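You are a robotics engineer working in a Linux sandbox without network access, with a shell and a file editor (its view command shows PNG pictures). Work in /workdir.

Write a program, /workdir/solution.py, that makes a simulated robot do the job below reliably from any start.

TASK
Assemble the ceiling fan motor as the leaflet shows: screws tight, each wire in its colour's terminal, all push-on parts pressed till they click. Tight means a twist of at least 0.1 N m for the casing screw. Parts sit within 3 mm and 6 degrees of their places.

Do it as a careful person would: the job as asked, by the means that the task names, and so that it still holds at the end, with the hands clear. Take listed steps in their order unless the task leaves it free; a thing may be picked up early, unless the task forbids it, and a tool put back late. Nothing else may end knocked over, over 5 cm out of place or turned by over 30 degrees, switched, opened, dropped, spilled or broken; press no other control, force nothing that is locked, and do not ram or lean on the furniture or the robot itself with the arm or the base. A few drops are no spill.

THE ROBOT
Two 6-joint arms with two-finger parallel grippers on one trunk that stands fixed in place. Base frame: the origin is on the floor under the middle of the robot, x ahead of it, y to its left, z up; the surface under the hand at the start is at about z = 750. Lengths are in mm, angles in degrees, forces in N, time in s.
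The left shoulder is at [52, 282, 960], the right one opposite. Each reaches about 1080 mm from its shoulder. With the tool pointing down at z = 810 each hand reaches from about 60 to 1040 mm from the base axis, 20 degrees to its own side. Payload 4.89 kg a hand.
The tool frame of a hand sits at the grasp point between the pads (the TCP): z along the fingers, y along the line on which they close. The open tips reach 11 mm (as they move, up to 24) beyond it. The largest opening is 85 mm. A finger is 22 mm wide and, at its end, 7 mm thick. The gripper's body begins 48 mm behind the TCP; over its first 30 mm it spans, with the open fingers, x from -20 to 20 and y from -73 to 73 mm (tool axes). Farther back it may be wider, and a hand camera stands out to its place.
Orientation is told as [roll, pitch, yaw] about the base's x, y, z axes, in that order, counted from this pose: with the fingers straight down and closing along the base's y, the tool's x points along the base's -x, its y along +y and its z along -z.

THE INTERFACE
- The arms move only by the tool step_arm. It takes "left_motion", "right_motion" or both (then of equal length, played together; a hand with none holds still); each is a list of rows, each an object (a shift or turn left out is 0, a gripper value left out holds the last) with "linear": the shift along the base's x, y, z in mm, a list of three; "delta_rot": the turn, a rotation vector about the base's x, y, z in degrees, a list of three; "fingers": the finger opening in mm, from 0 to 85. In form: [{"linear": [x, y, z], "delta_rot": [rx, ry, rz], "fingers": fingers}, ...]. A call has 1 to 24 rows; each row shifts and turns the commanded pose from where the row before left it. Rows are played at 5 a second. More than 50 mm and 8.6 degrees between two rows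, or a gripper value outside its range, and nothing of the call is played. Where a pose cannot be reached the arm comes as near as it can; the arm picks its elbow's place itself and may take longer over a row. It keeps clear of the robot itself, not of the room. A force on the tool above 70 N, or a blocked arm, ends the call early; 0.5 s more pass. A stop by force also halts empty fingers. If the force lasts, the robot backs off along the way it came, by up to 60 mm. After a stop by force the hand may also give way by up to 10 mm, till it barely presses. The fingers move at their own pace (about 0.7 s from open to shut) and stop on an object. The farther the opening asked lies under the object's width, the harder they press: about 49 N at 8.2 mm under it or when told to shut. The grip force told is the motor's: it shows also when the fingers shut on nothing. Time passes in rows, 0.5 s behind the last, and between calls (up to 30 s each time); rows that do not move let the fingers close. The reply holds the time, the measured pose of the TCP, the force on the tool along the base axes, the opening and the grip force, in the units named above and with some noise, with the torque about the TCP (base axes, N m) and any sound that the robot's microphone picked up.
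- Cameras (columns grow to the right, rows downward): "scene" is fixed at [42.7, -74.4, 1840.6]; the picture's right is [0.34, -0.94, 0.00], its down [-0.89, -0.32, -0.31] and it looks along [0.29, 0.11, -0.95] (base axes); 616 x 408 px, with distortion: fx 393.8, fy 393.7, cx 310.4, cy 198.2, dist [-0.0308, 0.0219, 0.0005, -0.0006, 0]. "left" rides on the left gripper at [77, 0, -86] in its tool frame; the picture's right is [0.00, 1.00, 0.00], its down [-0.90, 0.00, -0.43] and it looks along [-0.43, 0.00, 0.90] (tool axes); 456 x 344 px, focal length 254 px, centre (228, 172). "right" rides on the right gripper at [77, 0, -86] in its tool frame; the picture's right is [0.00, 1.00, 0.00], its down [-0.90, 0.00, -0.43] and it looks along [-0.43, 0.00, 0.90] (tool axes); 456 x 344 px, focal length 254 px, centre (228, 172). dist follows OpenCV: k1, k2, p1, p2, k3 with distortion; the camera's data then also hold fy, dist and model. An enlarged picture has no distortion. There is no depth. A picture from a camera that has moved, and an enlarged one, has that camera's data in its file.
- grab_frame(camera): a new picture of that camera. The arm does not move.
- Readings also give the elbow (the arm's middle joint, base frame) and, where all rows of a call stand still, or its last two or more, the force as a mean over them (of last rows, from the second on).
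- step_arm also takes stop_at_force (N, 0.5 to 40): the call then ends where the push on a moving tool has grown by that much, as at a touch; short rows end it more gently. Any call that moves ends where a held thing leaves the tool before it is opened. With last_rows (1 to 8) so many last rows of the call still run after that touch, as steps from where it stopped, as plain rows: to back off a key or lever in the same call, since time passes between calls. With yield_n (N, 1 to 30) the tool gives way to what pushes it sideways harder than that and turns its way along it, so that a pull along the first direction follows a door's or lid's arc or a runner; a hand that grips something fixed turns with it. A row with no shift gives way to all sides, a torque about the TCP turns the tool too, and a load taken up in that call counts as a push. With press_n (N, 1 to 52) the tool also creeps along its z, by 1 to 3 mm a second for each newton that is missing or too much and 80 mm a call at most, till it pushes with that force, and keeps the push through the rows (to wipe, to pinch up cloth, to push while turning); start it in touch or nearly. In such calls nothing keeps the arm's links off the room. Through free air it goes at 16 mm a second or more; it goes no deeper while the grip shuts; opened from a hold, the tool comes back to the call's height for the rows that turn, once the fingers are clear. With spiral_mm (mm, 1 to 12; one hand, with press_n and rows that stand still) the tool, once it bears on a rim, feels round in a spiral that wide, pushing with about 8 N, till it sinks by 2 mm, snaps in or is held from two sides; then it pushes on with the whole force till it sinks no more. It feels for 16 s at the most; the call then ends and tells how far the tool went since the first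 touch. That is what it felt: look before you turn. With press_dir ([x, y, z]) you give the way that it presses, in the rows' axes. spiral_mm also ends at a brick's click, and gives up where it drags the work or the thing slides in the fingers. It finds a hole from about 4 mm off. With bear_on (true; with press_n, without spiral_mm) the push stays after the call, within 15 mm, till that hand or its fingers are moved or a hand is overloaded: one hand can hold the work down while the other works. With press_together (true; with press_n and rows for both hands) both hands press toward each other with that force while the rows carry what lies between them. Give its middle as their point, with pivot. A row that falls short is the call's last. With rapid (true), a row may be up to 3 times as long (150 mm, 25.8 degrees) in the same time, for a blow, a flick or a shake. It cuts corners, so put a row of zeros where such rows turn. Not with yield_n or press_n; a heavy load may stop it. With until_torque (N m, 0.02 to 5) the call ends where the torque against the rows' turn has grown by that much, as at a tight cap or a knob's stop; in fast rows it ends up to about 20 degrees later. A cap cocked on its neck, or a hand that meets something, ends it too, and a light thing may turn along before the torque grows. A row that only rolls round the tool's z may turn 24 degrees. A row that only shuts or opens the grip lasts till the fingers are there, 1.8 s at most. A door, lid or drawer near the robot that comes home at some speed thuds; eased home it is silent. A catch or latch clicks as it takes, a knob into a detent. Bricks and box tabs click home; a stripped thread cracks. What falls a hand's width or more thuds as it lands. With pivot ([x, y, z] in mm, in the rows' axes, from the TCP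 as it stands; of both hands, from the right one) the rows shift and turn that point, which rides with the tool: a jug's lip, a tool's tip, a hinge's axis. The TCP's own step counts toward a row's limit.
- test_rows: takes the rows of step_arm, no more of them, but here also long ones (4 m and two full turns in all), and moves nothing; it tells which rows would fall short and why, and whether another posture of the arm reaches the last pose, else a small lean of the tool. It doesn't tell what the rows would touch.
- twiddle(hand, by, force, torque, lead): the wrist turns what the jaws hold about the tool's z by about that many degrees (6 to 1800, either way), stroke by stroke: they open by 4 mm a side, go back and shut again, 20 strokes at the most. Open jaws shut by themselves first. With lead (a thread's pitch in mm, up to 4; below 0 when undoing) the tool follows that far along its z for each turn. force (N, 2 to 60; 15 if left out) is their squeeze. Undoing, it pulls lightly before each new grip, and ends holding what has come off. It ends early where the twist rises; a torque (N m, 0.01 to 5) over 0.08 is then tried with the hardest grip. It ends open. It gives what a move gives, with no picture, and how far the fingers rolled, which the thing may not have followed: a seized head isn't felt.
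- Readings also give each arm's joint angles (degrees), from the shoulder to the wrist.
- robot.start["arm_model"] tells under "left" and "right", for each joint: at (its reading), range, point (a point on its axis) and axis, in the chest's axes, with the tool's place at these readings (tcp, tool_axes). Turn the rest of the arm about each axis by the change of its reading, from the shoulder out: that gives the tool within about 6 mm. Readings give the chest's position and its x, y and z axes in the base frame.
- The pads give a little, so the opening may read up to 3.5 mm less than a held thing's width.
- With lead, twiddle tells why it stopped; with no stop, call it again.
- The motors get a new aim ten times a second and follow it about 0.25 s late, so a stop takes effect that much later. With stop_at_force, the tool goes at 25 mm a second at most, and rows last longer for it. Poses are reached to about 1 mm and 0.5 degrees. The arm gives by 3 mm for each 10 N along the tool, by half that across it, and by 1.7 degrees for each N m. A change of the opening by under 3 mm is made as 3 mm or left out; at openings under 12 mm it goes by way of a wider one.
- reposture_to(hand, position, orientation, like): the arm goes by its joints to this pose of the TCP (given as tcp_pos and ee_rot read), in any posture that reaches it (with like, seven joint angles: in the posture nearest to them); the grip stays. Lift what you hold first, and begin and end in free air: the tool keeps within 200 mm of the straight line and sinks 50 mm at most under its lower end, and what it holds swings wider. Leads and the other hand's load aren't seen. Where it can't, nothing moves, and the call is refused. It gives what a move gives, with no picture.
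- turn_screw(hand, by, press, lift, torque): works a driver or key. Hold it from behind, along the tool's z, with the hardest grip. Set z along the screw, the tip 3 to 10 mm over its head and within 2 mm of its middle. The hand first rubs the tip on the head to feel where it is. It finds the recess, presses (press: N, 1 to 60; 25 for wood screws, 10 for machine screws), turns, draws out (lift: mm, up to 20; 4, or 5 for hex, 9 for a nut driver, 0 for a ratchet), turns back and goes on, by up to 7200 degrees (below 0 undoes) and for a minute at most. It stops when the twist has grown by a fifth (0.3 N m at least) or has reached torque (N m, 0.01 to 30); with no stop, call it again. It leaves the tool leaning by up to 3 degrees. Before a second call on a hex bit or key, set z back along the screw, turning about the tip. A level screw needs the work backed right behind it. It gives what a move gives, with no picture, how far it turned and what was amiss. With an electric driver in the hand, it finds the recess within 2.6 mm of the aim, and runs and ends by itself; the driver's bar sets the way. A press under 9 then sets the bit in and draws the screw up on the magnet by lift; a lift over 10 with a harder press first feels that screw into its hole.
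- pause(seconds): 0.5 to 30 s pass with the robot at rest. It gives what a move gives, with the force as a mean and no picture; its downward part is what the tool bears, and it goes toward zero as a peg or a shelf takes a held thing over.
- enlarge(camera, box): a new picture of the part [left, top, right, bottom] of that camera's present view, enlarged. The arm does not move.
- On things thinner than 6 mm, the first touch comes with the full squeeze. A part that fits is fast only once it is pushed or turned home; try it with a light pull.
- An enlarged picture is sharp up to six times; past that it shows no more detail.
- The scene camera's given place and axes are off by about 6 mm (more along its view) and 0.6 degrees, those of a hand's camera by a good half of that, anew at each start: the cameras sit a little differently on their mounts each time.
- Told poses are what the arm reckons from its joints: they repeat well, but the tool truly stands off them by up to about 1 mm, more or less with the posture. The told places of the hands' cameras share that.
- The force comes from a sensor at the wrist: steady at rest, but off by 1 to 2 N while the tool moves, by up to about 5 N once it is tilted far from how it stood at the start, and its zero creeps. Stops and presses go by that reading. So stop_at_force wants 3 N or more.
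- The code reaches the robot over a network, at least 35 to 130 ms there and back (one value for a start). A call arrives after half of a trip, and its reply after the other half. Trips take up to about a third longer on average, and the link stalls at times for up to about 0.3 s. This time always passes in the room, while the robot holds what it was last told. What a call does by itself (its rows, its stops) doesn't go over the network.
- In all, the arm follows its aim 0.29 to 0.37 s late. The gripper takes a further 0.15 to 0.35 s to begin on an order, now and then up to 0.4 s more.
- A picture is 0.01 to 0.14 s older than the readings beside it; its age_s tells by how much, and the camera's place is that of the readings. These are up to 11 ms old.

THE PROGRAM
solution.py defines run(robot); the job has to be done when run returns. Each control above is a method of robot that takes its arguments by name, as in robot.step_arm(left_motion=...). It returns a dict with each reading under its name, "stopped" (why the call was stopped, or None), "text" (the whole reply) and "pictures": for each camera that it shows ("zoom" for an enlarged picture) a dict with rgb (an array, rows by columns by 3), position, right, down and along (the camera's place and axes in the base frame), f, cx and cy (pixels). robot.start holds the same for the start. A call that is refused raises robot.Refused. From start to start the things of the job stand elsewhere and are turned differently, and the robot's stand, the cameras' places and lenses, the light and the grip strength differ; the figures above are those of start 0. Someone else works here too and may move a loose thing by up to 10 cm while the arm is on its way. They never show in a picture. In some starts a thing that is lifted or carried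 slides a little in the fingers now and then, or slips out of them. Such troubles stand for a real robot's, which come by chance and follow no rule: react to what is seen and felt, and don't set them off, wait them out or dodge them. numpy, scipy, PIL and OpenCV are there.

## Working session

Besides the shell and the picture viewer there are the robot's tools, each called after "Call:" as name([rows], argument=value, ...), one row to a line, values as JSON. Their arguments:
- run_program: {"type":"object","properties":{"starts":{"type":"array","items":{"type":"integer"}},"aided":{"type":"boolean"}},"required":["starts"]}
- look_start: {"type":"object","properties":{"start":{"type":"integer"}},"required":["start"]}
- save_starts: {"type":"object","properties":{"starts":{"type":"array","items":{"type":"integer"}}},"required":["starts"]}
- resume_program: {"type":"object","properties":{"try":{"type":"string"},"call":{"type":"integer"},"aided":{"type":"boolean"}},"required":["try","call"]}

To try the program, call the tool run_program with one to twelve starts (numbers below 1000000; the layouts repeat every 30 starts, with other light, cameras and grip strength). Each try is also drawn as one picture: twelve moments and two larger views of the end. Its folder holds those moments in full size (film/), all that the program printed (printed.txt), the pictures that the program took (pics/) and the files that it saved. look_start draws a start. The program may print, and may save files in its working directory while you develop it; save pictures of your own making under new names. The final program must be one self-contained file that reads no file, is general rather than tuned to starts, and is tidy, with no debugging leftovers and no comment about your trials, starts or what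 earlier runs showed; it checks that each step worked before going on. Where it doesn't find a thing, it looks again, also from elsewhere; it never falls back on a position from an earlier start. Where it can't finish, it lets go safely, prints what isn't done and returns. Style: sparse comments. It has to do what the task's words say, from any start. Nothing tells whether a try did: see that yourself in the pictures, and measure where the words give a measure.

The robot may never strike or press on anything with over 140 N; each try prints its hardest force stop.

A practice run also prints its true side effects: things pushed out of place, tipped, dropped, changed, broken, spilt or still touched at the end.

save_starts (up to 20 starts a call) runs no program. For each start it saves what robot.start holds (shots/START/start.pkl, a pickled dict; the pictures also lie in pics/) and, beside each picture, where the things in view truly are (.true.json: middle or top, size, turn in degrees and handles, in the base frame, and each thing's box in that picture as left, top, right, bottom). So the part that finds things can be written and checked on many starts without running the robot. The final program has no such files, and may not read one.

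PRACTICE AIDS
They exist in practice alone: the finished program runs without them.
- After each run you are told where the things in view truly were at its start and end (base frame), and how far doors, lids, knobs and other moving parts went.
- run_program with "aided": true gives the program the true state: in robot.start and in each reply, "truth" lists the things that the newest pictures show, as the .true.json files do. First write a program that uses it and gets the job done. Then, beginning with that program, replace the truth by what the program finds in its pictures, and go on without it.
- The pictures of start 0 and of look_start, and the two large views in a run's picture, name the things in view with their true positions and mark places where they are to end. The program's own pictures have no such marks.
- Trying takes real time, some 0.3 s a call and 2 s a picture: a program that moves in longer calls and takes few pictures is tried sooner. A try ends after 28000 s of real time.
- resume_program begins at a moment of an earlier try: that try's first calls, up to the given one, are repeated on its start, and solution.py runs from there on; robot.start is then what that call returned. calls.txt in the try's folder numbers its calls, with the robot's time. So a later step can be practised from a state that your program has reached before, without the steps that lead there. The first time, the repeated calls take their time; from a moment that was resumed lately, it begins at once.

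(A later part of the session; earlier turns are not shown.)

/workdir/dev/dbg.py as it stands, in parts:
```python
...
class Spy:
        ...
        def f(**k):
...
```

Call:
run_program(starts=[0,1,5,2,4,8], aided=true)

```text
start 0: the program ran to its end; ended at 164 s after 195 calls; force stops 0; side effects: none; picture: runs/017_start0/film.png
truly, at the start (base frame, mm): fan rotor middle [524.0, -105.0, 773.0], turned -90.0 degrees; wound stator middle [339.0, -105.0, 828.0], turned -177.0 degrees; brass spacer middle [264.0, 418.0, 770.0], turned 114.0 degrees; upper fan casing middle [512.0, 459.0, 784.0], turned 163.0 degrees; stop collar middle [314.0, 260.0, 775.0], turned -90.0 degrees; red-sealed bearing middle [314.0, 455.0, 775.0], turned -90.0 degrees; blue-sealed bearing middle [314.0, 385.0, 775.0], turned -90.0 degrees; casing screw middle [489.0, 263.0, 766.0], turned -8.0 degrees; nylon terminal holder middle [280.0, 50.0, 771.0], turned -142.0 degrees; running capacitor middle [295.0, -254.0, 775.0], turned -116.0 degrees; red wire tail middle [474.0, -220.0, 798.0], turned -90.0 degrees; black wire tail middle [429.0, -220.0, 798.0], turned -90.0 degrees; rubber shaft cap middle [601.0, -279.0, 770.0], turned 44.0 degrees; fan leaflet middle [788.0, 123.0, 883.0], turned -80.0 degrees; lower fan casing middle [464.0, 110.0, 777.0], turned -90.0 degrees; fan job board middle [444.0, 110.0, 763.0], turned -90.0 degrees
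truly, at the end (base frame, mm): fan rotor middle [524.0, -105.0, 773.0], turned -90.0 degrees; wound stator middle [339.0, -105.0, 828.0], turned -177.0 degrees; brass spacer middle [264.0, 418.0, 770.0], turned 114.0 degrees; upper fan casing middle [512.0, 459.0, 784.0], turned 163.0 degrees; stop collar middle [314.0, 260.0, 775.0], turned -90.0 degrees; red-sealed bearing middle [314.0, 455.0, 775.0], turned -90.0 degrees; blue-sealed bearing middle [314.0, 385.0, 775.0], turned -90.0 degrees; casing screw middle [249.0, -75.0, 754.0], turned -107.0 degrees; nylon terminal holder middle [280.0, 50.0, 771.0], turned -142.0 degrees; running capacitor middle [295.0, -254.0, 775.0], turned -116.0 degrees; rubber shaft cap middle [601.0, -279.0, 770.0], turned 44.0 degrees
the red bearing is not to be found

start 1: the program ran to its end; ended at 151 s after 157 calls; force stops 0; side effects: none; picture: runs/017_start1/film.png
truly, at the start (base frame, mm): fan rotor middle [474.0, -205.0, 773.0], turned -90.0 degrees; wound stator middle [304.0, -195.0, 828.0], turned -70.0 degrees; brass spacer middle [220.0, 134.0, 770.0], turned -170.0 degrees; upper fan casing middle [470.0, 376.0, 784.0], turned -179.0 degrees; stop collar middle [264.0, 160.0, 775.0], turned -90.0 degrees; red-sealed bearing middle [264.0, 355.0, 775.0], turned -90.0 degrees; blue-sealed bearing middle [264.0, 285.0, 775.0], turned -90.0 degrees; casing screw middle [290.0, 238.0, 766.0], turned 137.0 degrees; casing screw middle [200.0, -226.0, 754.0], turned -174.0 degrees; nylon terminal holder middle [253.0, -22.0, 771.0], turned -29.0 degrees; running capacitor middle [212.0, -329.0, 775.0], turned 17.0 degrees; red wire tail middle [424.0, -320.0, 798.0], turned -90.0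 degrees; blue wire tail middle [334.0, -320.0, 798.0], turned -90.0 degrees; black wire tail middle [379.0, -320.0, 798.0], turned -90.0 degrees; rubber shaft cap middle [549.0, -68.0, 770.0], turned 74.0 degrees; fan leaflet middle [730.0, 35.0, 883.0], turned -101.0 degrees
truly, at the end (base frame, mm): fan rotor middle [474.0, -205.0, 773.0], turned -90.0 degrees; wound stator middle [304.0, -195.0, 828.0], turned -70.0 degrees; brass spacer middle [220.0, 134.0, 770.0], turned -170.0 degrees; upper fan casing middle [470.0, 376.0, 784.0], turned -179.0 degrees; stop collar middle [264.0, 160.0, 775.0], turned -90.0 degrees; red-sealed bearing middle [264.0, 355.0, 775.0], turned -90.0 degrees; blue-sealed bearing middle [264.0, 285.0, 775.0], turned -90.0 degrees; casing screw middle [290.0, 238.0, 766.0], turned 137.0 degrees; casing screw middle [200.0, -226.0, 754.0], turned -174.0 degrees; casing screw middle [230.0, 73.0, 766.0], turned -127.0 degrees; nylon terminal holder middle [253.0, -22.0, 771.0], turned -29.0 degrees; running capacitor middle [212.0, -329.0, 775.0], turned 17.0 degrees; red wire tail middle [424.0, -320.0, 798.0], turned -90.0 degrees; blue wire tail middle [334.0, -320.0, 798.0], turned -90.0 degrees; black wire tail middle [379.0, -320.0, 798.0], turned -90.0 degrees; rubber shaft cap middle [549.0, -68.0, 770.0], turned 74.0 degrees
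the red bearing is not to be found

start 5: the program ran to its end; ended at 628 s after 390 calls; force stops 0; side effects: none; picture: runs/017_start5/film.png
truly, at the start (base frame, mm): fan rotor middle [624.0, -155.0, 773.0], turned -90.0 degrees; wound stator middle [394.0, -167.0, 825.0], turned -34.0 degrees; brass spacer middle [370.0, 371.0, 770.0], turned 14.0 degrees; upper fan casing middle [594.0, 366.0, 784.0], turned 107.0 degrees; stop collar middle [414.0, 210.0, 775.0], turned -90.0 degrees; red-sealed bearing middle [414.0, 405.0, 775.0], turned -90.0 degrees; blue-sealed bearing middle [414.0, 335.0, 775.0], turned -90.0 degrees; casing screw middle [573.0, 204.0, 766.0], turned 155.0 degrees; nylon terminal holder middle [403.0, -8.0, 771.0], turned -78.0 degrees; running capacitor middle [371.0, -328.0, 776.0], turned -151.0 degrees; red wire tail middle [574.0, -270.0, 798.0], turned -90.0 degrees; blue wire tail middle [484.0, -270.0, 798.0], turned -90.0 degrees; black wire tail middle [529.0, -270.0, 798.0], turned -90.0 degrees; rubber shaft cap middle [667.0, -287.0, 770.0], turned -49.0 degrees; red screwdriver middle [529.0, -345.0, 777.0], turned -180.0 degrees; lower fan casing middle [564.0, 60.0, 777.0], turned -90.0 degrees
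truly, at the end (base frame, mm): fan rotor middle [567.0, 61.0, 785.0], turned -60.0 degrees; wound stator middle [581.0, 59.0, 832.0], turned -32.0 degrees; upper fan casing middle [550.0, 65.0, 857.0], turned 156.0 degrees; stop collar middle [414.0, 210.0, 775.0], turned -90.0 degrees; blue-sealed bearing middle [558.0, 63.0, 891.0], turned -93.0 degrees; nylon terminal holder middle [403.0, -8.0, 771.0], turned -78.0 degrees; running capacitor middle [371.0, -328.0, 776.0], turned -151.0 degrees; red wire tail middle [574.0, -270.0, 798.0], turned -90.0 degrees; blue wire tail middle [484.0, -270.0, 798.0], turned -90.0 degrees; black wire tail middle [529.0, -270.0, 798.0], turned -90.0 degrees; rubber shaft cap middle [667.0, -287.0, 770.0], turned -49.0 degrees; red screwdriver middle [529.0, -345.0, 777.0], turned -180.0 degrees; fan job board middle [544.0, 60.0, 763.0], turned -90.0 degrees; lower fan casing middle [566.0, 61.0, 777.0], turned -90.0 degrees
the stop collar is not to be found

start 2: the program ran to its end; ended at 236 s after 244 calls; force stops 0; side effects: none; picture: runs/017_start2/film.png
truly, at the start (base frame, mm): fan rotor middle [524.0, -205.0, 773.0], turned -90.0 degrees; wound stator middle [354.0, -195.0, 828.0], turned -70.0 degrees; brass spacer middle [260.0, 155.0, 770.0], turned 28.0 degrees; upper fan casing middle [489.0, 285.0, 784.0], turned -65.0 degrees; stop collar middle [314.0, 160.0, 775.0], turned -90.0 degrees; red-sealed bearing middle [314.0, 355.0, 775.0], turned -90.0 degrees; blue-sealed bearing middle [314.0, 285.0, 775.0], turned -90.0 degrees; casing screw middle [266.0, 248.0, 766.0], turned -11.0 degrees; casing screw middle [278.0, 350.0, 766.0], turned 27.0 degrees; casing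 screw middle [341.0, 103.0, 766.0], turned 93.0 degrees; nylon terminal holder middle [308.0, -25.0, 771.0], turned -1.0 degrees; running capacitor middle [264.0, -301.0, 775.0], turned -100.0 degrees; red wire tail middle [474.0, -320.0, 798.0], turned -90.0 degrees; blue wire tail middle [384.0, -320.0, 798.0], turned -90.0 degrees; black wire tail middle [429.0, -320.0, 798.0], turned -90.0 degrees; rubber shaft cap middle [618.0, -374.0, 770.0], turned -145.0 degrees
truly, at the end (base frame, mm): fan rotor middle [524.0, -205.0, 773.0], turned -90.0 degrees; wound stator middle [354.0, -195.0, 828.0], turned -70.0 degrees; brass spacer middle [260.0, 155.0, 770.0], turned 28.0 degrees; upper fan casing middle [489.0, 285.0, 784.0], turned -65.0 degrees; stop collar middle [314.0, 160.0, 775.0], turned -90.0 degrees; red-sealed bearing middle [314.0, 355.0, 775.0], turned -90.0 degrees; blue-sealed bearing middle [314.0, 285.0, 775.0], turned -90.0 degrees; casing screw middle [266.0, 248.0, 766.0], turned -11.0 degrees; casing screw middle [278.0, 350.0, 766.0], turned 27.0 degrees; casing screw middle [415.0, 154.0, 766.0], turned -176.0 degrees; nylon terminal holder middle [308.0, -25.0, 771.0], turned -1.0 degrees; running capacitor middle [264.0, -301.0, 775.0], turned -100.0 degrees; red wire tail middle [474.0, -320.0, 798.0], turned -90.0 degrees; blue wire tail middle [384.0, -320.0, 798.0], turned -90.0 degrees; black wire tail middle [429.0, -320.0, 798.0], turned -90.0 degrees; rubber shaft cap middle [618.0, -374.0, 770.0], turned -145.0 degrees
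the capacitor is not to be found

start 4: the program ran to its end; ended at 324 s after 181 calls; force stops 0; side effects: fan driver is still touched; picture: runs/017_start4/film.png
truly, at the start (base frame, mm): fan rotor middle [574.0, -155.0, 773.0], turned -90.0 degrees; wound stator middle [404.0, -145.0, 828.0], turned -70.0 degrees; brass spacer middle [336.0, 275.0, 770.0], turned -177.0 degrees; upper fan casing middle [545.0, 441.0, 784.0], turned 20.0 degrees; stop collar middle [364.0, 210.0, 775.0], turned -90.0 degrees; red-sealed bearing middle [364.0, 405.0, 775.0], turned -90.0 degrees; blue-sealed bearing middle [364.0, 335.0, 775.0], turned -90.0 degrees; casing screw middle [526.0, 231.0, 766.0], turned 44.0 degrees; casing screw middle [324.0, 369.0, 766.0], turned 76.0 degrees; casing screw middle [326.0, 98.0, 766.0], turned -169.0 degrees; nylon terminal holder middle [353.0, -8.0, 771.0], turned -78.0 degrees; running capacitor middle [347.0, -330.0, 775.0], turned -153.0 degrees; red wire tail middle [524.0, -270.0, 798.0], turned -90.0 degrees; blue wire tail middle [434.0, -270.0, 798.0], turned -90.0 degrees; black wire tail middle [479.0, -270.0, 798.0], turned -90.0 degrees; rubber shaft cap middle [616.0, -323.0, 770.0], turned -128.0 degrees
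truly, at the end (base frame, mm): fan rotor middle [574.0, -155.0, 773.0], turned -90.0 degrees; wound stator middle [404.0, -145.0, 828.0], turned -70.0 degrees; brass spacer middle [336.0, 275.0, 770.0], turned -177.0 degrees; upper fan casing middle [545.0, 441.0, 784.0], turned 20.0 degrees; stop collar middle [364.0, 210.0, 775.0], turned -90.0 degrees; red-sealed bearing middle [364.0, 405.0, 775.0], turned -90.0 degrees; blue-sealed bearing middle [364.0, 335.0, 775.0], turned -90.0 degrees; casing screw middle [526.0, 231.0, 766.0], turned 44.0 degrees; casing screw middle [324.0, 369.0, 766.0], turned 76.0 degrees; casing screw middle [613.0, 201.0, 772.0], turned 73.0 degrees; nylon terminal holder middle [353.0, -8.0, 771.0], turned -78.0 degrees; running capacitor middle [552.0, 260.0, 785.0], turned -89.0 degrees; red wire tail middle [524.0, -270.0, 798.0], turned -90.0 degrees; blue wire tail middle [434.0, -270.0, 798.0], turned -90.0 degrees; black wire tail middle [479.0, -270.0, 798.0], turned -90.0 degrees; rubber shaft cap middle [616.0, -323.0, 770.0], turned -128.0 degrees

start 8: the program ran to its end; ended at 304 s after 163 calls; force stops 0; side effects: fan driver is still touched; picture: runs/017_start8/film.png
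truly, at the start (base frame, mm): fan rotor middle [524.0, -205.0, 773.0], turned -90.0 degrees; wound stator middle [354.0, -195.0, 828.0], turned -70.0 degrees; brass spacer middle [264.0, 369.0, 770.0], turned -60.0 degrees; upper fan casing middle [489.0, 285.0, 784.0], turned -65.0 degrees; stop collar middle [314.0, 160.0, 775.0], turned -90.0 degrees; red-sealed bearing middle [314.0, 355.0, 775.0], turned -90.0 degrees; blue-sealed bearing middle [314.0, 285.0, 775.0], turned -90.0 degrees; casing screw middle [233.0, -80.0, 754.0], turned 175.0 degrees; casing screw middle [236.0, -226.0, 754.0], turned 162.0 degrees; nylon terminal holder middle [303.0, -58.0, 771.0], turned -78.0 degrees; running capacitor middle [344.0, -306.0, 775.0], turned -106.0 degrees; red wire tail middle [474.0, -320.0, 798.0], turned -90.0 degrees; blue wire tail middle [384.0, -320.0, 798.0], turned -90.0 degrees; black wire tail middle [429.0, -320.0, 798.0], turned -90.0 degrees; rubber shaft cap middle [600.0, -360.0, 770.0], turned 8.0 degrees; fan leaflet middle [785.0, -39.0, 883.0], turned -79.0 degrees
truly, at the end (base frame, mm): fan rotor middle [524.0, -205.0, 773.0], turned -90.0 degrees; wound stator middle [354.0, -195.0, 828.0], turned -70.0 degrees; brass spacer middle [264.0, 369.0, 770.0], turned -60.0 degrees; upper fan casing middle [489.0, 285.0, 784.0], turned -65.0 degrees; stop collar middle [314.0, 160.0, 775.0], turned -90.0 degrees; red-sealed bearing middle [314.0, 355.0, 775.0], turned -90.0 degrees; blue-sealed bearing middle [314.0, 285.0, 775.0], turned -90.0 degrees; casing screw middle [404.0, 142.0, 766.0], turned 33.0 degrees; casing screw middle [237.0, 209.0, 754.0], turned 142.0 degrees; casing screw middle [236.0, -226.0, 754.0], turned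 162.0 degrees; nylon terminal holder middle [303.0, -58.0, 771.0], turned -78.0 degrees; running capacitor middle [562.0, 151.0, 785.0], turned -91.0 degrees; red wire tail middle [474.0, -320.0, 798.0], turned -90.0 degrees; blue wire tail middle [384.0, -320.0, 798.0], turned -90.0 degrees; black wire tail middle [429.0, -320.0, 798.0], turned -90.0 degrees; rubber shaft cap middle [600.0, -360.0, 770.0], turned 8.0 degrees
```

```bash
cd /workdir; grep -v "^  [0-9]* [LR][0-9]*  *\(f=[0-9]* \)\?p.*op[0-9.]* $" runs/017_start5/log.txt | cut -c1-260 | head -230
```

```text
#54 t64 casing <563.7,61.0,774.0 t0.5 b-27 y0.2> 0.83 [564.1,60.8,773.5] [1.4,-0.0,1.0]
#54 t64 spot blue bearing (([-149.0,275.0] 0.98))
#54 t64 spot red bearing (([-149.0,346.0] 0.95) ([54.0,-416.0] 0.39) ([-25.0,-410.0] 0.37))
#54 t64 spot terminal holder (([-159.0,-74.0] 0.81) ([-149.0,-134.0] 0.35))
#54 t64 spot upper casing (([30.0,303.0] 0.64) ([-161.0,-227.0] 0.20))
#54 t64 spot stator (([-163.0,-227.0] 0.57))
#54 t64 spot screwdriver (([-37.0,-405.0] 0.47) ([47.0,-422.0] 0.34) ([60.0,-343.0] 0.23))
#54 t64 spot rotor (([59.0,-216.0] 0.98))
#54 t64 spot stop collar (([103.0,-348.0] 0.64) ([-197.0,313.0] 0.36) ([-194.0,-376.0] 0.32) ([-189.0,-411.0] 0.23) ([-202.0,193.0] 0.22))
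#54 t64 spot capacitor (([-192.0,-389.0] 0.76) ([-204.0,308.0] 0.30))
#54 t64 spot spacer (([-193.0,310.0] 0.89) ([-195.0,215.0] 0.43) ([-180.0,233.0] 0.41) ([-204.0,194.0] 0.40) ([-147.0,161.0] 0.35) ([-120.0,417.0] 0.33))
#54 t64 spot rubber cap (([-153.0,153.0] 0.46) ([-208.0,201.0] 0.41) ([-236.0,-104.0] 0.37) ([-202.0,225.0] 0.34) ([-240.0,52.0] 0.30) ([-241.0,355.0] 0.29))
#54 t64 spot red wire (([9.0,-331.0] 0.52) ([-12.0,-394.0] 0.45))
#54 t64 spot blue wire ()
#54 t64 spot black wire (([-207.0,206.0] 0.49) ([-233.0,-210.0] 0.47) ([-204.0,376.0] 0.47) ([-233.0,28.0] 0.44) ([-249.0,61.0] 0.40) ([-269.0,359.0] 0.39))
#54 t64 spot screw (([-184.0,226.0] 0.59) ([9.0,142.0] 0.43) ([-235.0,62.0] 0.32) ([-245.0,-205.0] 0.28) ([-235.0,81.0] 0.25) ([-227.0,-197.0] 0.24))
#54 t64 CHECKPOINT settled
#60 t101 inspect red bearing left 0 <413.9,405.7,779.8 t0.2 b120 y0.0> 0.98
   truth red-sealed bearing [414,405,775] z[770,780] tilt 0 yaw -90
#61 t101 pick red bearing left <413.8,405.7,798.2 t180.0 b0 y180.0> 32 46 0.00
  64 L7 stop_at_force=5.0 p[413.9,405.4,798.3] r[-0.1,0.0,-0.1] F[0.3,0.6,0.4] T[-0.07,0.05,0.0] op46.5 
#69 t115 in hand red bearing <-0.1,0.3,18.6 t179.8 b40 y81.0> <-0.1,0.3,18.6 t179.8 b40 y81.0> 0.87 <0.1,0.3,18.4 t179.7 b-179 y1.4> 0.97
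   truth red-sealed bearing [563,60,806] z[801,812] tilt 0 yaw -90
  71 L17 stop_at_force=8 p[563.9,60.8,797.5] r[0.1,-0.4,-0.1] F[0.1,0.3,-0.1] T[-0.07,0.0,0.0] op31.8 
#71 t120 insert False 1.07
#71 t120 pushed False 1.07
  75 L8 stop_at_force=5.0 p[564.3,60.9,802.9] r[0.1,0.1,-0.1] F[0.0,0.6,1.0] T[-0.1,-0.03,0.0] op0.0 TOUCH
  78 L4 press_n=40 p[564.2,60.7,801.6] r[0.0,-0.1,-0.2] F[-7.3,2.4,39.3] T[0.01,0.14,0.01] op0.0 heard: snap
#79 t133 thumb True 0.82 -0.38
#85 t139 measure red bearing <563.7,61.0,778.0 t0.0 b0 y0.0> <564.3,60.8,777.8 t0.2 b8 y-0.0> 0.94
   truth red-sealed bearing [564,60,772] z[767,777] tilt 0 yaw -90
#85 t139 CHECKPOINT red bearing
#91 t150 inspect rotor right 0 <624.7,-154.1,783.5 t0.1 b149 y-0.0> 0.95
   truth fan rotor [624,-155,773] z[762,783] tilt 0 yaw -90
#92 t150 pick rotor right <624.6,-222.7,791.8 t180.0 b0 y180.0> 12.40 26.40 0.00
  95 R13 stop_at_force=5.0 p[621.6,-222.2,790.0] r[0.1,-0.1,0.3] F[-0.5,-0.5,0.4] T[0.11,-0.06,0.0] op25.9 
#100 t165 in hand rotor <-1.7,68.2,7.4 t179.9 b158 y-43.8> <-0.2,66.3,10.0 t179.9 b158 y-43.8> 0.30 <-0.5,67.8,10.9 t177.7 b93 y-173.5> 0.39
   truth fan rotor [561,60,811] z[800,823] tilt 0 yaw -59
  102 R15 stop_at_force=8 p[594.5,1.4,803.3] r[0.9,0.1,30.0] F[0.2,0.3,-2.7] T[-0.2,-0.12,-0.06] op12.2 TOUCH
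#102 t170 insert True 2.47
#104 t173 pushed False 2.17
#110 t181 measure rotor <563.9,60.9,795.5 t0.0 b0 y0.0> <563.2,61.0,795.4 t0.3 b152 y0.0> 0.82
   truth fan rotor [563,60,785] z[774,795] tilt 0 yaw -59
#110 t181 CHECKPOINT rotor
  112 R3 stop_at_force=5.0 p[594.9,120.7,818.4] r[0.1,0.3,-29.7] F[-0.6,-0.4,1.4] T[0.1,-0.1,0.0] op0.0 TOUCH
#117 t192 thumb False -0.05 -0.15
  121 R9 stop_at_force=5.0 p[494.1,60.7,818.6] r[0.0,0.1,-89.9] F[-1.0,-0.3,1.5] T[0.06,-0.17,0.03] op0.0 TOUCH
#126 t208 thumb False 0.15 0.15
  130 R9 stop_at_force=5.0 p[596.2,2.6,818.6] r[0.0,0.0,29.7] F[-0.3,0.0,1.1] T[0.04,-0.03,-0.01] op0.0 TOUCH
#135 t224 thumb False 0.15 0.15
#141 t231 measure rotor <563.2,61.0,795.4 t0.3 b152 y0.0> <564.5,62.2,795.3 t0.5 b159 y-0.0> 0.82
   truth fan rotor [564,61,785] z[774,795] tilt 0 yaw -59
#141 t231 CHECKPOINT rotor
#147 t238 inspect stator right 0 <400.7,-164.5,789.3 t10.8 b-160 y-151.0> 0.56
   truth wound stator [394,-167,825] z[750,900] tilt 11 yaw -34
#148 t238 pick stator right <387.2,-169.5,865.0 t169.2 b20 y40.4> 16 30 0.00
  151 R24 stop_at_force=5.0 p[383.8,-170.4,868.0] r[3.8,-10.4,-0.4] F[-0.6,0.3,0.1] T[0.0,-0.1,0.01] op30.1 
  152 R3 stop_at_force=5.0 p[384.9,-169.5,862.2] r[3.8,-10.4,-0.4] F[-1.1,0.7,0.0] T[-0.07,-0.16,-0.03] op30.1 
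#157 t256 in hand stator <-1.1,0.7,75.6 t179.7 b175 y-160.2> <3.2,-0.5,77.5 t179.7 b175 y-160.2> 0.39 <-1.9,0.0,87.1 t179.9 b-26 y156.4> 0.40
   truth wound stator [561,59,863] z[795,931] tilt 5 yaw -34
  159 R18 stop_at_force=8 p[560.0,60.5,880.9] r[0.1,-0.4,-0.1] F[0.6,0.6,-9.5] T[0.08,-0.17,0.04] op15.7 TOUCH
#159 t261 insert True 14.55
  160 R3 press_n=12 spiral_mm=4 p[565.6,63.2,875.5] r[-0.3,0.2,2.2] F[0.2,0.3,-7.3] T[0.07,-0.11,0.03] op15.7 the right tool went since the first touch: [4.9, 2.5, -5.0] stopped in row 3 (right hand): it sank and bears again, or is held from two sides; the com
#160 t274 spiral 9.14
  162 R6 stop_at_force=8 p[565.8,63.0,875.4] r[-0.2,0.2,2.2] F[0.0,-0.1,-7.3] T[0.11,-0.13,0.0] op15.7 TOUCH
#162 t277 after spiral 9.04
#166 t283 pushed False 8.94
#172 t291 measure stator <564.3,60.8,791.8 t0.0 b0 y0.0> <570.2,61.3,793.8 t0.6 b-128 y-0.0> 0.45
   truth wound stator [579,60,832] z[751,913] tilt 16 yaw -33
#172 t291 CHECKPOINT stator
#176 t296 measure shaft <569.5,60.5,891.6 t0.0 b0 y0.0> <568.2,60.2,890.2 t1.2 b-38 y-0.0> 0.32
   truth wound stator [579,60,832] z[751,913] tilt 16 yaw -33
#176 t296 CHECKPOINT shaft
#182 t307 inspect spacer left 0 <370.0,371.7,770.2 t0.5 b-16 y-0.0> 0.84
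   truth brass spacer [370,371,770] z[762,779] tilt 0 yaw 14
#183 t307 pick spacer left <370.2,371.6,797.7 t180.0 b0 y180.0> 22.80 36.80 0.00
  186 L7 stop_at_force=5.0 p[369.8,371.9,797.8] r[0.1,0.1,-0.2] F[0.3,0.2,0.5] T[-0.04,0.05,0.02] op36.8 
#191 t322 in hand spacer <-0.2,-0.3,27.7 t179.7 b-176 y9.0> <-0.6,0.1,27.5 t179.7 b-176 y9.0> 0.78 <0.1,0.2,26.9 t179.0 b166 y-27.8> 0.95
   truth brass spacer [567,60,908] z[900,917] tilt 0 yaw 14
  193 L24 stop_at_force=8 p[565.8,60.6,889.6] r[0.3,-0.8,-0.1] F[-4.7,1.0,3.1] T[-0.06,0.13,0.01] op23.4 
  194 L21 stop_at_force=8 p[564.0,60.2,868.4] r[0.4,-0.3,-0.1] F[-5.3,0.6,0.0] T[0.06,0.1,0.02] op23.4 TOUCH
#194 t332 insert True 35.94
  195 L3 press_n=12 spiral_mm=4 p[556.1,61.2,842.2] r[0.3,-1.2,-0.2] F[0.1,0.6,1.1] T[-0.04,0.06,0.02] op23.1 the left tool went since the first touch: [-7.9, 1.0, -26.1] stopped in row 3 (left hand): it sank and bears again, or is held from two sides; the com
#195 t338 spiral 9.75
#196 t340 after spiral 9.75
#196 t340 pushed False 9.75
#202 t346 measure spacer <568.2,60.2,805.6 t0.0 b0 y0.0> <570.2,60.1,790.4 t1.9 b33 y-0.0> 0.30
   truth brass spacer [555,61,815] z[802,827] tilt 17 yaw 13
#202 t346 CHECKPOINT spacer
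#208 t353 inspect upper casing left 0 <593.2,366.4,767.3 t0.2 b121 y77.2> 0.85
   truth upper fan casing [594,366,784] z[762,805] tilt 0 yaw 108
#209 t353 pick upper casing left <593.1,366.5,820.7 t180.0 b0 y180.0> 43.50 57.50 0.00
  212 L10 stop_at_force=5.0 p[593.7,366.6,820.0] r[0.0,0.0,-0.2] F[0.0,-0.1,0.2] T[0.0,0.0,0.01] op57.0 
#217 t370 in hand upper casing <0.4,-0.3,52.6 t179.7 b70 y-143.1> <0.3,0.9,52.5 t179.7 b70 y-143.1> 0.55 <-0.1,0.1,52.8 t179.3 b52 y179.9> 0.62
   truth upper fan casing [570,60,920] z[898,942] tilt 0 yaw 149
  219 L24 stop_at_force=8 p[569.7,59.7,923.9] r[0.6,0.5,43.8] F[-0.2,0.1,-2.2] T[-0.1,-0.02,-0.02] op41.6 TOUCH
#219 t376 insert True 73.81
  220 L3 press_n=12 spiral_mm=4 p[569.6,59.9,923.4] r[0.3,0.2,42.9] F[-3.1,-1.2,5.9] T[-0.1,-0.15,-0.03] op41.6 the left tool went since the first touch: [0.0, 0.2, -0.4]
#220 t394 spiral 73.31
  222 L24 stop_at_force=8 p[571.0,60.5,923.7] r[0.5,0.4,44.0] F[-0.2,-0.1,-2.2] T[-0.05,-0.03,0.0] op41.6 TOUCH
#222 t397 after spiral 73.61
#226 t403 pushed False 68.51
#232 t411 measure upper casing <568.2,60.2,797.3 t0.0 b0 y0.2> <567.5,61.5,799.3 t0.7 b-169 y1.1> 0.27
   truth upper fan casing [550,60,857] z[764,950] tilt 36 yaw 160
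#232 t411 CHECKPOINT upper casing
#236 t416 measure shaft <568.2,60.2,890.2 t1.2 b-38 y-0.0> <568.0,63.4,895.5 t0.9 b-113 y0.0> 0.12
   truth wound stator [581,59,832] z[751,913] tilt 17 yaw -32
#236 t416 CHECKPOINT shaft
#241 t422 inspect blue bearing left 0 <414.1,335.7,780.9 t0.3 b112 y0.0> 0.99
   truth blue-sealed bearing [414,335,775] z[770,781] tilt 0 yaw -90
#242 t422 pick blue bearing left <414.1,335.7,799.0 t180.0 b0 y180.0> 35 49 0.00
  245 L8 stop_at_force=5.0 p[413.8,336.2,799.0] r[0.4,0.0,0.1] F[0.3,0.0,0.6] T[0.02,0.06,0.01] op49.3 
#250 t434 in hand blue bearing <-0.3,-0.8,18.3 t179.3 b81 y162.4> <-0.5,0.6,18.3 t179.3 b81 y162.4> 0.94 <-0.5,0.4,18.3 t179.7 b107 y-146.1> 0.97
   truth blue-sealed bearing [567,64,905] z[899,910] tilt 1 yaw -90
  252 L24 stop_at_force=8 p[566.4,63.5,918.6] r[0.7,0.1,0.1] F[-0.3,0.0,1.7] T[-0.04,0.02,0.0] op34.6 TOUCH
#252 t438 insert True 57.75
  253 L3 press_n=12 spiral_mm=4 p[560.2,63.0,914.1] r[0.7,0.0,-0.6] F[-3.6,2.2,9.1] T[0.01,0.17,-0.02] op34.6 the left tool went since the first touch: [-6.3, -0.6, -4.6]
#253 t455 spiral 53.26
  255 L24 stop_at_force=8 p[560.7,62.7,914.2] r[0.6,-0.2,-0.6] F[-0.7,0.1,1.3] T[-0.05,-0.06,-0.02] op34.6 TOUCH
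#255 t459 after spiral 53.36
#255 t459 pushed False 53.36
  259 L24 stop_at_force=5.0 p[568.6,63.4,921.8] r[0.2,-0.1,-0.6] F[0.0,-0.1,0.8] T[0.04,-0.01,0.01] op18.9 TOUCH
#264 t472 thumb False 55.04 55.04
#269 t478 measure blue bearing <568.0,63.4,842.6 t0.0 b0 y0.0> <565.7,63.2,837.5 t1.3 b-123 y0.0> 0.33
   truth blue-sealed bearing [560,62,891] z[885,897] tilt 1 yaw -91
#269 t478 CHECKPOINT blue bearing
#274 t483 measure shaft <568.0,63.4,895.5 t0.9 b-113 y0.0> <563.1,62.6,895.5 t1.1 b-55 y0.0> 0.39
   truth wound stator [582,58,832] z[751,913] tilt 17 yaw -32
#274 t483 CHECKPOINT shaft
#280 t494 inspect stop collar right 0 <666.6,-285.8,779.3 t4.6 b6 y0.0> 0.36
   truth stop collar [414,210,775] z[770,780] tilt 0 yaw -90
#286 t505 inspect stop collar left 0 <366.9,350.9,751.2 t0.4 b104 y0.0> 0.04
   truth stop collar [414,210,775] z[770,780] tilt 0 yaw -90
#292 t516 inspect stop collar right 0 <363.7,-317.4,773.9 t1.4 b-169 y-0.0> 0.13
   truth stop collar [414,210,775] z[770,780] tilt 0 yaw -90
#310 t534 spot stop collar (([103.0,-348.0] 0.62))
#315 t541 inspect stop collar right 0 <666.6,-286.3,779.5 t4.7 b15 y-0.0> 0.36
   truth stop collar [414,210,775] z[770,780] tilt 0 yaw -90
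#333 t558 spot stop collar (([103.0,-349.0] 0.54) ([200.0,79.0] 0.29) ([214.0,-58.0] 0.26) ([-193.0,428.0] 0.21))
#338 t565 inspect stop collar right 0 <666.9,-286.6,778.7 t3.8 b18 y-0.0> 0.35
   truth stop collar [414,210,775] z[770,780] tilt 0 yaw -90
#344 t577 inspect stop collar left 0 <765.7,152.2,766.4 t0.8 b170 y0.0> 0.16
   truth stop collar [414,210,775] z[770,780] tilt 0 yaw -90
  346 test r right hand would fall short: row 2 (row 2: joint 3 at its end (1 is at the shoulder); short by 23.0 mm and 0.0 degrees; another posture of the arm rea
  347 test r right hand would fall short: row 2, 3 (row 2: joint 3 at its end (1 is at the shoulder); short by 35.0 mm and 2.0 degrees; another posture of the arm 
#353 t590 inspect stop collar right -45 <778.6,2.5,763.1 t1.0 b155 y-0.0> 0.26
   truth stop collar [414,210,775] z[770,780] tilt 0 yaw -90
#371 t608 spot stop collar (([102.0,-347.0] 0.55) ([82.0,-140.0] 0.32) ([-241.0,-231.0] 0.25))
#376 t614 inspect stop collar right 0 <667.0,-285.6,778.1 t4.1 b16 y0.0> 0.34
   truth stop collar [414,210,775] z[770,780] tilt 0 yaw -90
#382 t621 inspect stop collar right 0 <633.0,-82.2,791.3 t0.9 b12 y-0.0> 0.01
   truth stop collar [414,210,775] z[770,780] tilt 0 yaw -90
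#388 t627 inspect stop collar right 0 <321.4,-183.1,752.9 t1.6 b26 y0.0> 0.11
   truth stop collar [414,210,775] z[770,780] tilt 0 yaw -90
#388 t627 FAILED the stop collar is not to be found
#389 t627 view
#390 t627 view
```

```bash
cd /workdir; sed -n '/CHECKPOINT settled/,$p' runs/017_start4/log.txt | cut -c1-230 | grep -v "^  [0-9]* test" | head -110; cat > dev/vv.py <<'E'
import sys,glob
from PIL import Image
# vv.py RUN_START first last [cols scale]
r,s=sys.argv[1].split('_'); d=f'/workdir/runs/{int(r):03d}_start{s}'
fs=[f for f in sorted(glob.glob(d+'/v*.jpg')) if int(sys.argv[2])<=int(f.split('/')[-1][1:5])<=int(sys.argv[3])]
cols=int(sys.argv[4]) if len(sys.argv)>4 else 4; sc=float(sys.argv[5]) if len(sys.argv)>5 else 1
ims=[Image.open(f) for f in fs]; w,h=int(457*sc),int(345*sc)
M=Image.new('RGB',(w*cols,h*((len(ims)+cols-1)//cols)))
for k,i in enumerate(ims): M.paste(i.resize((w,h),Image.LANCZOS),((k%cols)*w,(k//cols)*h))
M.save('/workdir/m.png'); print(len(ims))
E
python3 dev/vv.py 17_4 55 999 5 0.8
```

```text
#54 t63 CHECKPOINT settled
  56 R12  f=85 p[344.7,-166.0,860.3] r[0.0,0.2,0.0] F[0.1,0.4,0.2] T[-0.04,0.04,0.01] op85.1 
  58 R6  f=85 p[280.4,-165.8,844.2] r[0.0,0.2,0.0] F[0.6,-0.2,0.3] T[0.04,0.1,0.01] op85.1 
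#59 t95 inspect screw right 0 <269.4,-166.0,759.4 t79.8 b-2 y-1.3> 0.18
   truth casing screw [526,231,766] z[759,773] tilt 79 yaw 44
   truth casing screw [324,369,766] z[759,773] tilt 79 yaw 76
   truth casing screw [326,98,766] z[759,773] tilt 79 yaw -169
  60 R17  f=85 p[598.5,-399.7,1379.4] r[0.0,0.2,0.0] F[-0.1,0.2,-0.1] T[-0.02,0.0,0.01] op85.1 
  62 L24  f=85 p[339.7,123.0,854.2] r[-0.1,0.0,0.0] F[0.0,-0.3,-0.3] T[0.05,-0.01,0.02] op85.1 
  63 L1  p[339.8,123.1,854.3] r[-0.1,0.0,0.0] F[0.0,-0.4,0.2] T[0.06,0.0,0.02] op85.1 
  65 L6  f=85 p[274.7,122.7,838.9] r[-0.1,0.0,0.0] F[0.2,0.1,-0.3] T[-0.01,0.02,0.02] op85.1 
#66 t110 inspect screw left 0 <274.5,128.6,782.5 t50.6 b-4 y-1.5> 0.15
   truth casing screw [526,231,766] z[759,773] tilt 79 yaw 44
   truth casing screw [324,369,766] z[759,773] tilt 79 yaw 76
   truth casing screw [326,98,766] z[759,773] tilt 79 yaw -169
  68 L1  p[274.9,122.5,842.8] r[-0.1,0.0,0.0] F[0.0,-0.1,-0.3] T[0.03,-0.02,0.01] op85.1 
  69 L7  f=85 p[344.2,252.2,861.1] r[-0.1,0.0,0.0] F[-0.8,-0.7,0.2] T[0.09,-0.12,0.01] op85.1 
  71 L6  f=85 p[279.5,252.5,844.5] r[-0.1,0.0,0.0] F[0.5,0.0,-0.1] T[0.0,0.06,0.02] op85.1 
#72 t118 inspect screw left 0 <300.8,249.2,744.0 t67.5 b-1 y-2.0> 0.17
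   truth casing screw [526,231,766] z[759,773] tilt 79 yaw 44
   truth casing screw [324,369,766] z[759,773] tilt 79 yaw 76
   truth casing screw [326,98,766] z[759,773] tilt 79 yaw -169
  74 L10  f=85 p[385.1,99.9,850.0] r[-0.1,0.0,0.0] F[-0.4,0.3,-0.6] T[-0.04,-0.05,0.01] op85.1 
  76 L6  f=85 p[320.7,99.6,834.2] r[-0.1,0.0,0.0] F[0.1,0.2,0.3] T[-0.02,0.01,0.01] op85.1 
#77 t126 inspect screw left 0 <326.0,98.5,765.8 t79.6 b11 y11.3> 0.79
   truth casing screw [526,231,766] z[759,773] tilt 79 yaw 44
   truth casing screw [324,369,766] z[759,773] tilt 79 yaw 76
   truth casing screw [326,98,766] z[759,773] tilt 79 yaw -169
  78 L17  f=85 p[598.4,400.6,1380.9] r[-0.1,-0.1,-0.1] F[0.0,-0.2,-0.6] T[0.02,-0.02,0.0] op85.1 
#79 t133 pick screw left <332.7,99.8,786.7 t180.0 b0 y-169.4> 11.00 23.00 107.73
  80 L24  f=23 p[332.1,100.9,828.0] r[0.2,0.1,10.6] F[-0.1,0.3,-0.3] T[-0.04,-0.03,0.02] op23.3 
  81 L1  p[332.9,100.7,804.7] r[0.1,0.1,10.6] F[-0.5,-0.3,0.4] T[0.03,-0.08,0.02] op23.3 
  82 L1  p[332.7,100.8,804.6] r[0.1,0.1,10.6] F[-0.4,-0.3,0.2] T[0.05,-0.07,0.03] op23.3 
  83 L10 stop_at_force=5.0 p[332.3,100.9,786.1] r[0.1,0.1,10.6] F[-0.2,-0.3,0.1] T[0.04,-0.03,0.02] op23.3 
  84 L1  f=0 p[332.3,100.9,786.2] r[0.1,0.1,10.6] F[-0.3,-0.2,0.5] T[0.03,-0.03,0.02] op10.7 
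  85 L1  p[332.3,100.9,786.2] r[0.1,0.1,10.6] F[-0.1,-0.4,0.2] T[0.05,-0.03,0.02] op10.7 
  86 L5  p[332.3,100.8,810.9] r[0.1,0.1,10.6] F[-0.2,-0.3,-0.6] T[0.05,-0.04,-0.01] op10.7 
  87 L11  p[551.4,268.2,803.2] r[0.2,0.0,89.9] F[-0.4,-0.3,-0.7] T[0.02,-0.06,0.02] op10.7 
  88 L14 stop_at_force=5.0 p[552.0,267.6,786.0] r[0.2,0.0,89.9] F[-0.4,0.3,0.9] T[-0.06,-0.08,0.02] op10.7 TOUCH
  89 L1  p[551.9,267.6,786.0] r[0.2,0.0,89.9] F[0.0,0.1,0.1] T[-0.03,-0.01,0.02] op10.7 
  90 L1  f=19 p[551.8,267.5,786.6] r[0.2,0.0,89.9] F[0.0,-0.1,-0.2] T[0.01,-0.02,0.02] op19.2 
  91 L3  p[551.4,267.6,816.4] r[0.2,0.0,89.9] F[0.0,-0.3,-0.5] T[0.02,-0.01,-0.01] op19.2 
  93 L1  p[551.5,267.8,819.6] r[0.2,0.0,89.9] F[-0.2,0.1,-1.0] T[-0.03,-0.03,-0.02] op19.2 
  94 L14  f=85 p[620.0,262.0,853.6] r[0.1,0.1,0.1] F[-0.1,0.0,0.2] T[-0.02,-0.02,0.02] op84.7 
  96 L6  f=85 p[555.7,261.8,837.7] r[0.1,0.1,0.1] F[-0.1,-0.6,0.3] T[0.08,-0.02,0.02] op84.7 
#97 t164 inspect screw left 0 <550.5,260.2,767.1 t85.3 b91 y90.9> 0.71
   truth casing screw [526,231,766] z[759,773] tilt 79 yaw 44
   truth casing screw [324,369,766] z[759,773] tilt 79 yaw 76
   truth casing screw [551,260,766] z[758,774] tilt 79 yaw -141
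#98 t164 pick screw left <550.8,250.7,786.6 t180.0 b0 y91.4> 5.70 17.70 2.95
  99 L13  f=18 p[550.6,252.7,805.2] r[-0.1,0.2,-88.8] F[0.1,-0.2,0.5] T[0.03,0.0,0.02] op17.8 
  100 L1  p[550.3,250.4,805.1] r[0.3,-0.1,-88.3] F[0.1,-0.2,0.3] T[0.01,0.01,0.01] op17.8 
  101 L10 stop_at_force=5.0 p[550.7,250.4,786.7] r[0.3,-0.1,-88.3] F[-0.3,-0.2,0.0] T[0.01,-0.05,0.02] op17.8 
  102 L1  f=0 p[550.6,250.3,786.6] r[0.3,-0.1,-88.3] F[-0.3,-0.3,-0.3] T[0.03,-0.04,0.02] op4.8 
  103 L1  p[550.6,250.3,786.6] r[0.3,-0.1,-88.3] F[-0.5,-0.3,0.1] T[0.03,-0.08,0.02] op4.8 
  104 L5  p[550.4,250.2,812.3] r[0.4,-0.1,-88.3] F[-0.1,-0.1,-0.7] T[0.01,-0.02,-0.01] op4.8 
  105 L24  p[552.8,287.3,903.8] r[0.1,39.9,90.1] F[-0.3,-0.5,-0.1] T[0.02,-0.09,-0.03] op4.8 
  106 L1  p[553.0,287.3,903.6] r[0.0,39.9,90.0] F[-0.1,-0.6,-0.3] T[0.02,-0.06,-0.05] op4.8 
#107 t185 in hand screw <9.9,0.1,19.5 t94.8 b0 y-180.0> <10.6,-0.2,19.9 t94.8 b0 y-180.0> 0.68 <10.2,-0.1,20.8 t96.0 b0 y178.8> 0.80
   truth casing screw [526,231,766] z[759,773] tilt 79 yaw 44
   truth casing screw [324,369,766] z[759,773] tilt 79 yaw 76
   truth casing screw [553,267,895] z[883,907] tilt 42 yaw 68
#107 t185 handover <553.1,266.2,894.2 t44.1 b-90 y-91.5> <553.0,245.9,915.2 t135.9 b90 y179.5>
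  108 R20  f=23 p[551.3,230.9,930.0] r[44.0,-0.1,0.1] F[-0.6,-1.1,-2.3] T[0.36,-0.04,-0.01] op23.3 
#109 t190 taker
   truth casing screw [526,231,766] z[759,773] tilt 79 yaw 44
   truth casing screw [324,369,766] z[759,773] tilt 79 yaw 76
   truth casing screw [553,267,895] z[883,907] tilt 42 yaw 68
  110 R11 stop_at_force=5.0 p[551.9,245.4,916.3] r[44.0,-0.1,0.1] F[-0.7,-1.4,-2.2] T[0.37,-0.05,-0.01] op23.3 
  111 R1  f=0 p[551.9,245.6,916.4] r[44.1,-0.1,0.1] F[-0.6,-0.3,-1.5] T[0.48,-0.05,0.0] op10.4 
  112 R1  p[551.9,245.6,916.4] r[44.1,-0.1,0.1] F[-0.4,0.0,-1.0] T[0.36,0.01,0.05] op10.4 
#113 t195 taken
   truth casing screw [526,231,766] z[759,773] tilt 79 yaw 44
   truth casing screw [324,369,766] z[759,773] tilt 79 yaw 76
   truth casing screw [553,266,895] z[883,907] tilt 42 yaw 68
  114 L1  f=17 p[553.0,287.0,903.4] r[0.0,39.9,90.0] F[-0.6,-0.1,-0.2] T[-0.03,-0.11,0.0] op16.6 
  115 L5  p[552.8,332.2,957.6] r[0.0,39.9,90.0] F[-0.5,-0.4,-0.2] T[0.0,-0.1,-0.01] op16.6 
  116 L16  f=85 p[599.5,399.1,1381.4] r[0.2,-0.3,0.0] F[-0.9,-0.5,-0.3] T[0.05,-0.14,0.0] op85.1 
  117 R9  p[591.8,220.6,821.9] r[0.3,0.3,0.1] F[-0.2,-0.1,0.7] T[0.02,-0.02,0.02] op10.4 
#118 t205 in hand screw <0.0,0.0,29.2 t180.0 b0 y180.0> <0.1,-0.8,29.2 t180.0 b0 y180.0> 0.61 <-0.2,-1.0,29.5 t179.4 b-58 y-115.2> 0.76
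   truth casing screw [526,231,766] z[759,773] tilt 79 yaw 44
   truth casing screw [324,369,766] z[759,773] tilt 79 yaw 76
   truth casing screw [593,220,792] z[782,802] tilt 2 yaw 73
  119 R2  p[611.5,201.5,817.0] r[0.4,0.3,0.1] F[-0.3,-0.2,0.3] T[0.02,-0.04,0.02] op10.4 
  120 R14 stop_at_force=5.0 p[611.7,201.2,802.0] r[0.4,0.3,0.1] F[0.1,-0.2,1.3] T[0.04,0.05,0.03] op10.4 TOUCH
  121 R1  p[611.7,201.1,802.0] r[0.3,0.3,0.1] F[0.0,-0.4,0.2] T[0.07,0.01,0.03] op10.4 
  122 R1  f=18 p[611.7,201.1,801.9] r[0.3,0.3,0.1] F[0.4,-0.4,0.3] T[0.05,0.07,0.03] op18.9 
  123 R3  p[611.6,201.0,832.7] r[0.4,0.3,0.1] F[0.3,0.2,-0.3] T[-0.02,0.03,0.0] op18.9 
#123 t213 CHECKPOINT screw
  125 R1  p[611.8,201.3,833.9] r[0.3,0.3,0.1] F[0.0,0.1,-0.1] T[-0.02,-0.01,0.0] op18.9 
  126 R22  f=85 p[412.0,-330.4,863.4] r[0.0,0.6,0.1] F[0.1,0.3,0.1] T[-0.02,0.02,0.01] op85.1 
  128 R6  f=85 p[347.5,-330.3,847.1] r[0.1,0.4,0.1] F[0.4,0.2,0.4] T[-0.02,0.05,0.02] op85.1 
#129 t221 inspect capacitor right 0 <347.4,-329.6,774.9 t89.0 b-155 y-159.8> 0.81
   truth running capacitor [347,-330,775] z[762,789] tilt 90 yaw -153
#130 t221 pick capacitor right <355.5,-325.8,786.0 t180.0 b0 y-154.8> 27 33 11.41
  131 R5  f=33 p[353.7,-325.7,820.3] r[0.1,0.6,25.0] F[0.5,0.0,0.6] T[0.0,0.09,0.02] op33.3 
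  132 R1  p[353.7,-325.6,820.3] r[0.1,0.6,25.0] F[0.5,0.0,0.5] T[0.0,0.1,0.02] op33.3 
  133 R18 stop_at_force=5.0 p[354.2,-325.5,786.4] r[0.1,0.6,25.0] F[0.2,-0.1,0.3] T[0.03,0.01,0.02] op33.3 
  134 R1  f=0 p[354.2,-325.5,786.4] r[0.1,0.6,25.0] F[-2.9,0.6,10.4] T[-0.14,0.35,-0.04] op26.6 
  135 R1  p[354.2,-325.5,786.5] r[0.1,0.6,25.0] F[0.1,0.4,0.2] T[-0.05,0.0,0.02] op26.6 
  136 R5  p[354.1,-325.8,811.2] r[0.1,0.5,25.0] F[0.2,0.0,-0.6] T[0.0,0.02,0.01] op26.6 
  137 R20  p[431.4,169.6,887.3] r[-0.3,45.2,-90.4] F[-0.4,-1.2,-2.7] T[0.37,-0.02,0.02] op26.6 
#138 t239 in hand capacitor <8.3,-1.1,11.9 t90.4 b-0 y174.9> <7.5,0.9,11.5 t90.4 b-0 y174.9> 0.74 <7.5,0.4,11.9 t88.1 b-0 y175.0> 0.75
   truth running capacitor [432,183,886] z[860,912] tilt 45 yaw -88
#138 t239 handover <432.2,183.7,884.4 t46.7 b90 y85.2> <432.2,205.4,904.8 t133.3 b-90 y179.8>
  139 L14  f=39 p[431.5,228.0,928.4] r[-46.5,0.0,0.0] F[-0.7,-0.3,0.4] T[0.03,-0.1,0.04] op38.9 
#140 t242 taker
   truth running capacitor [432,183,886] z[860,912] tilt 45 yaw -88
  141 L16 stop_at_force=5.0 p[431.8,204.0,905.4] r[-46.5,0.0,0.1] F[-0.7,-0.1,0.4] T[0.04,-0.1,0.02] op38.9 
  142 L1  f=0 p[431.8,203.9,905.5] r[-46.4,0.0,0.0] F[-1.0,0.2,0.2] T[-0.31,-0.22,-0.12] op26.6 
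26
```

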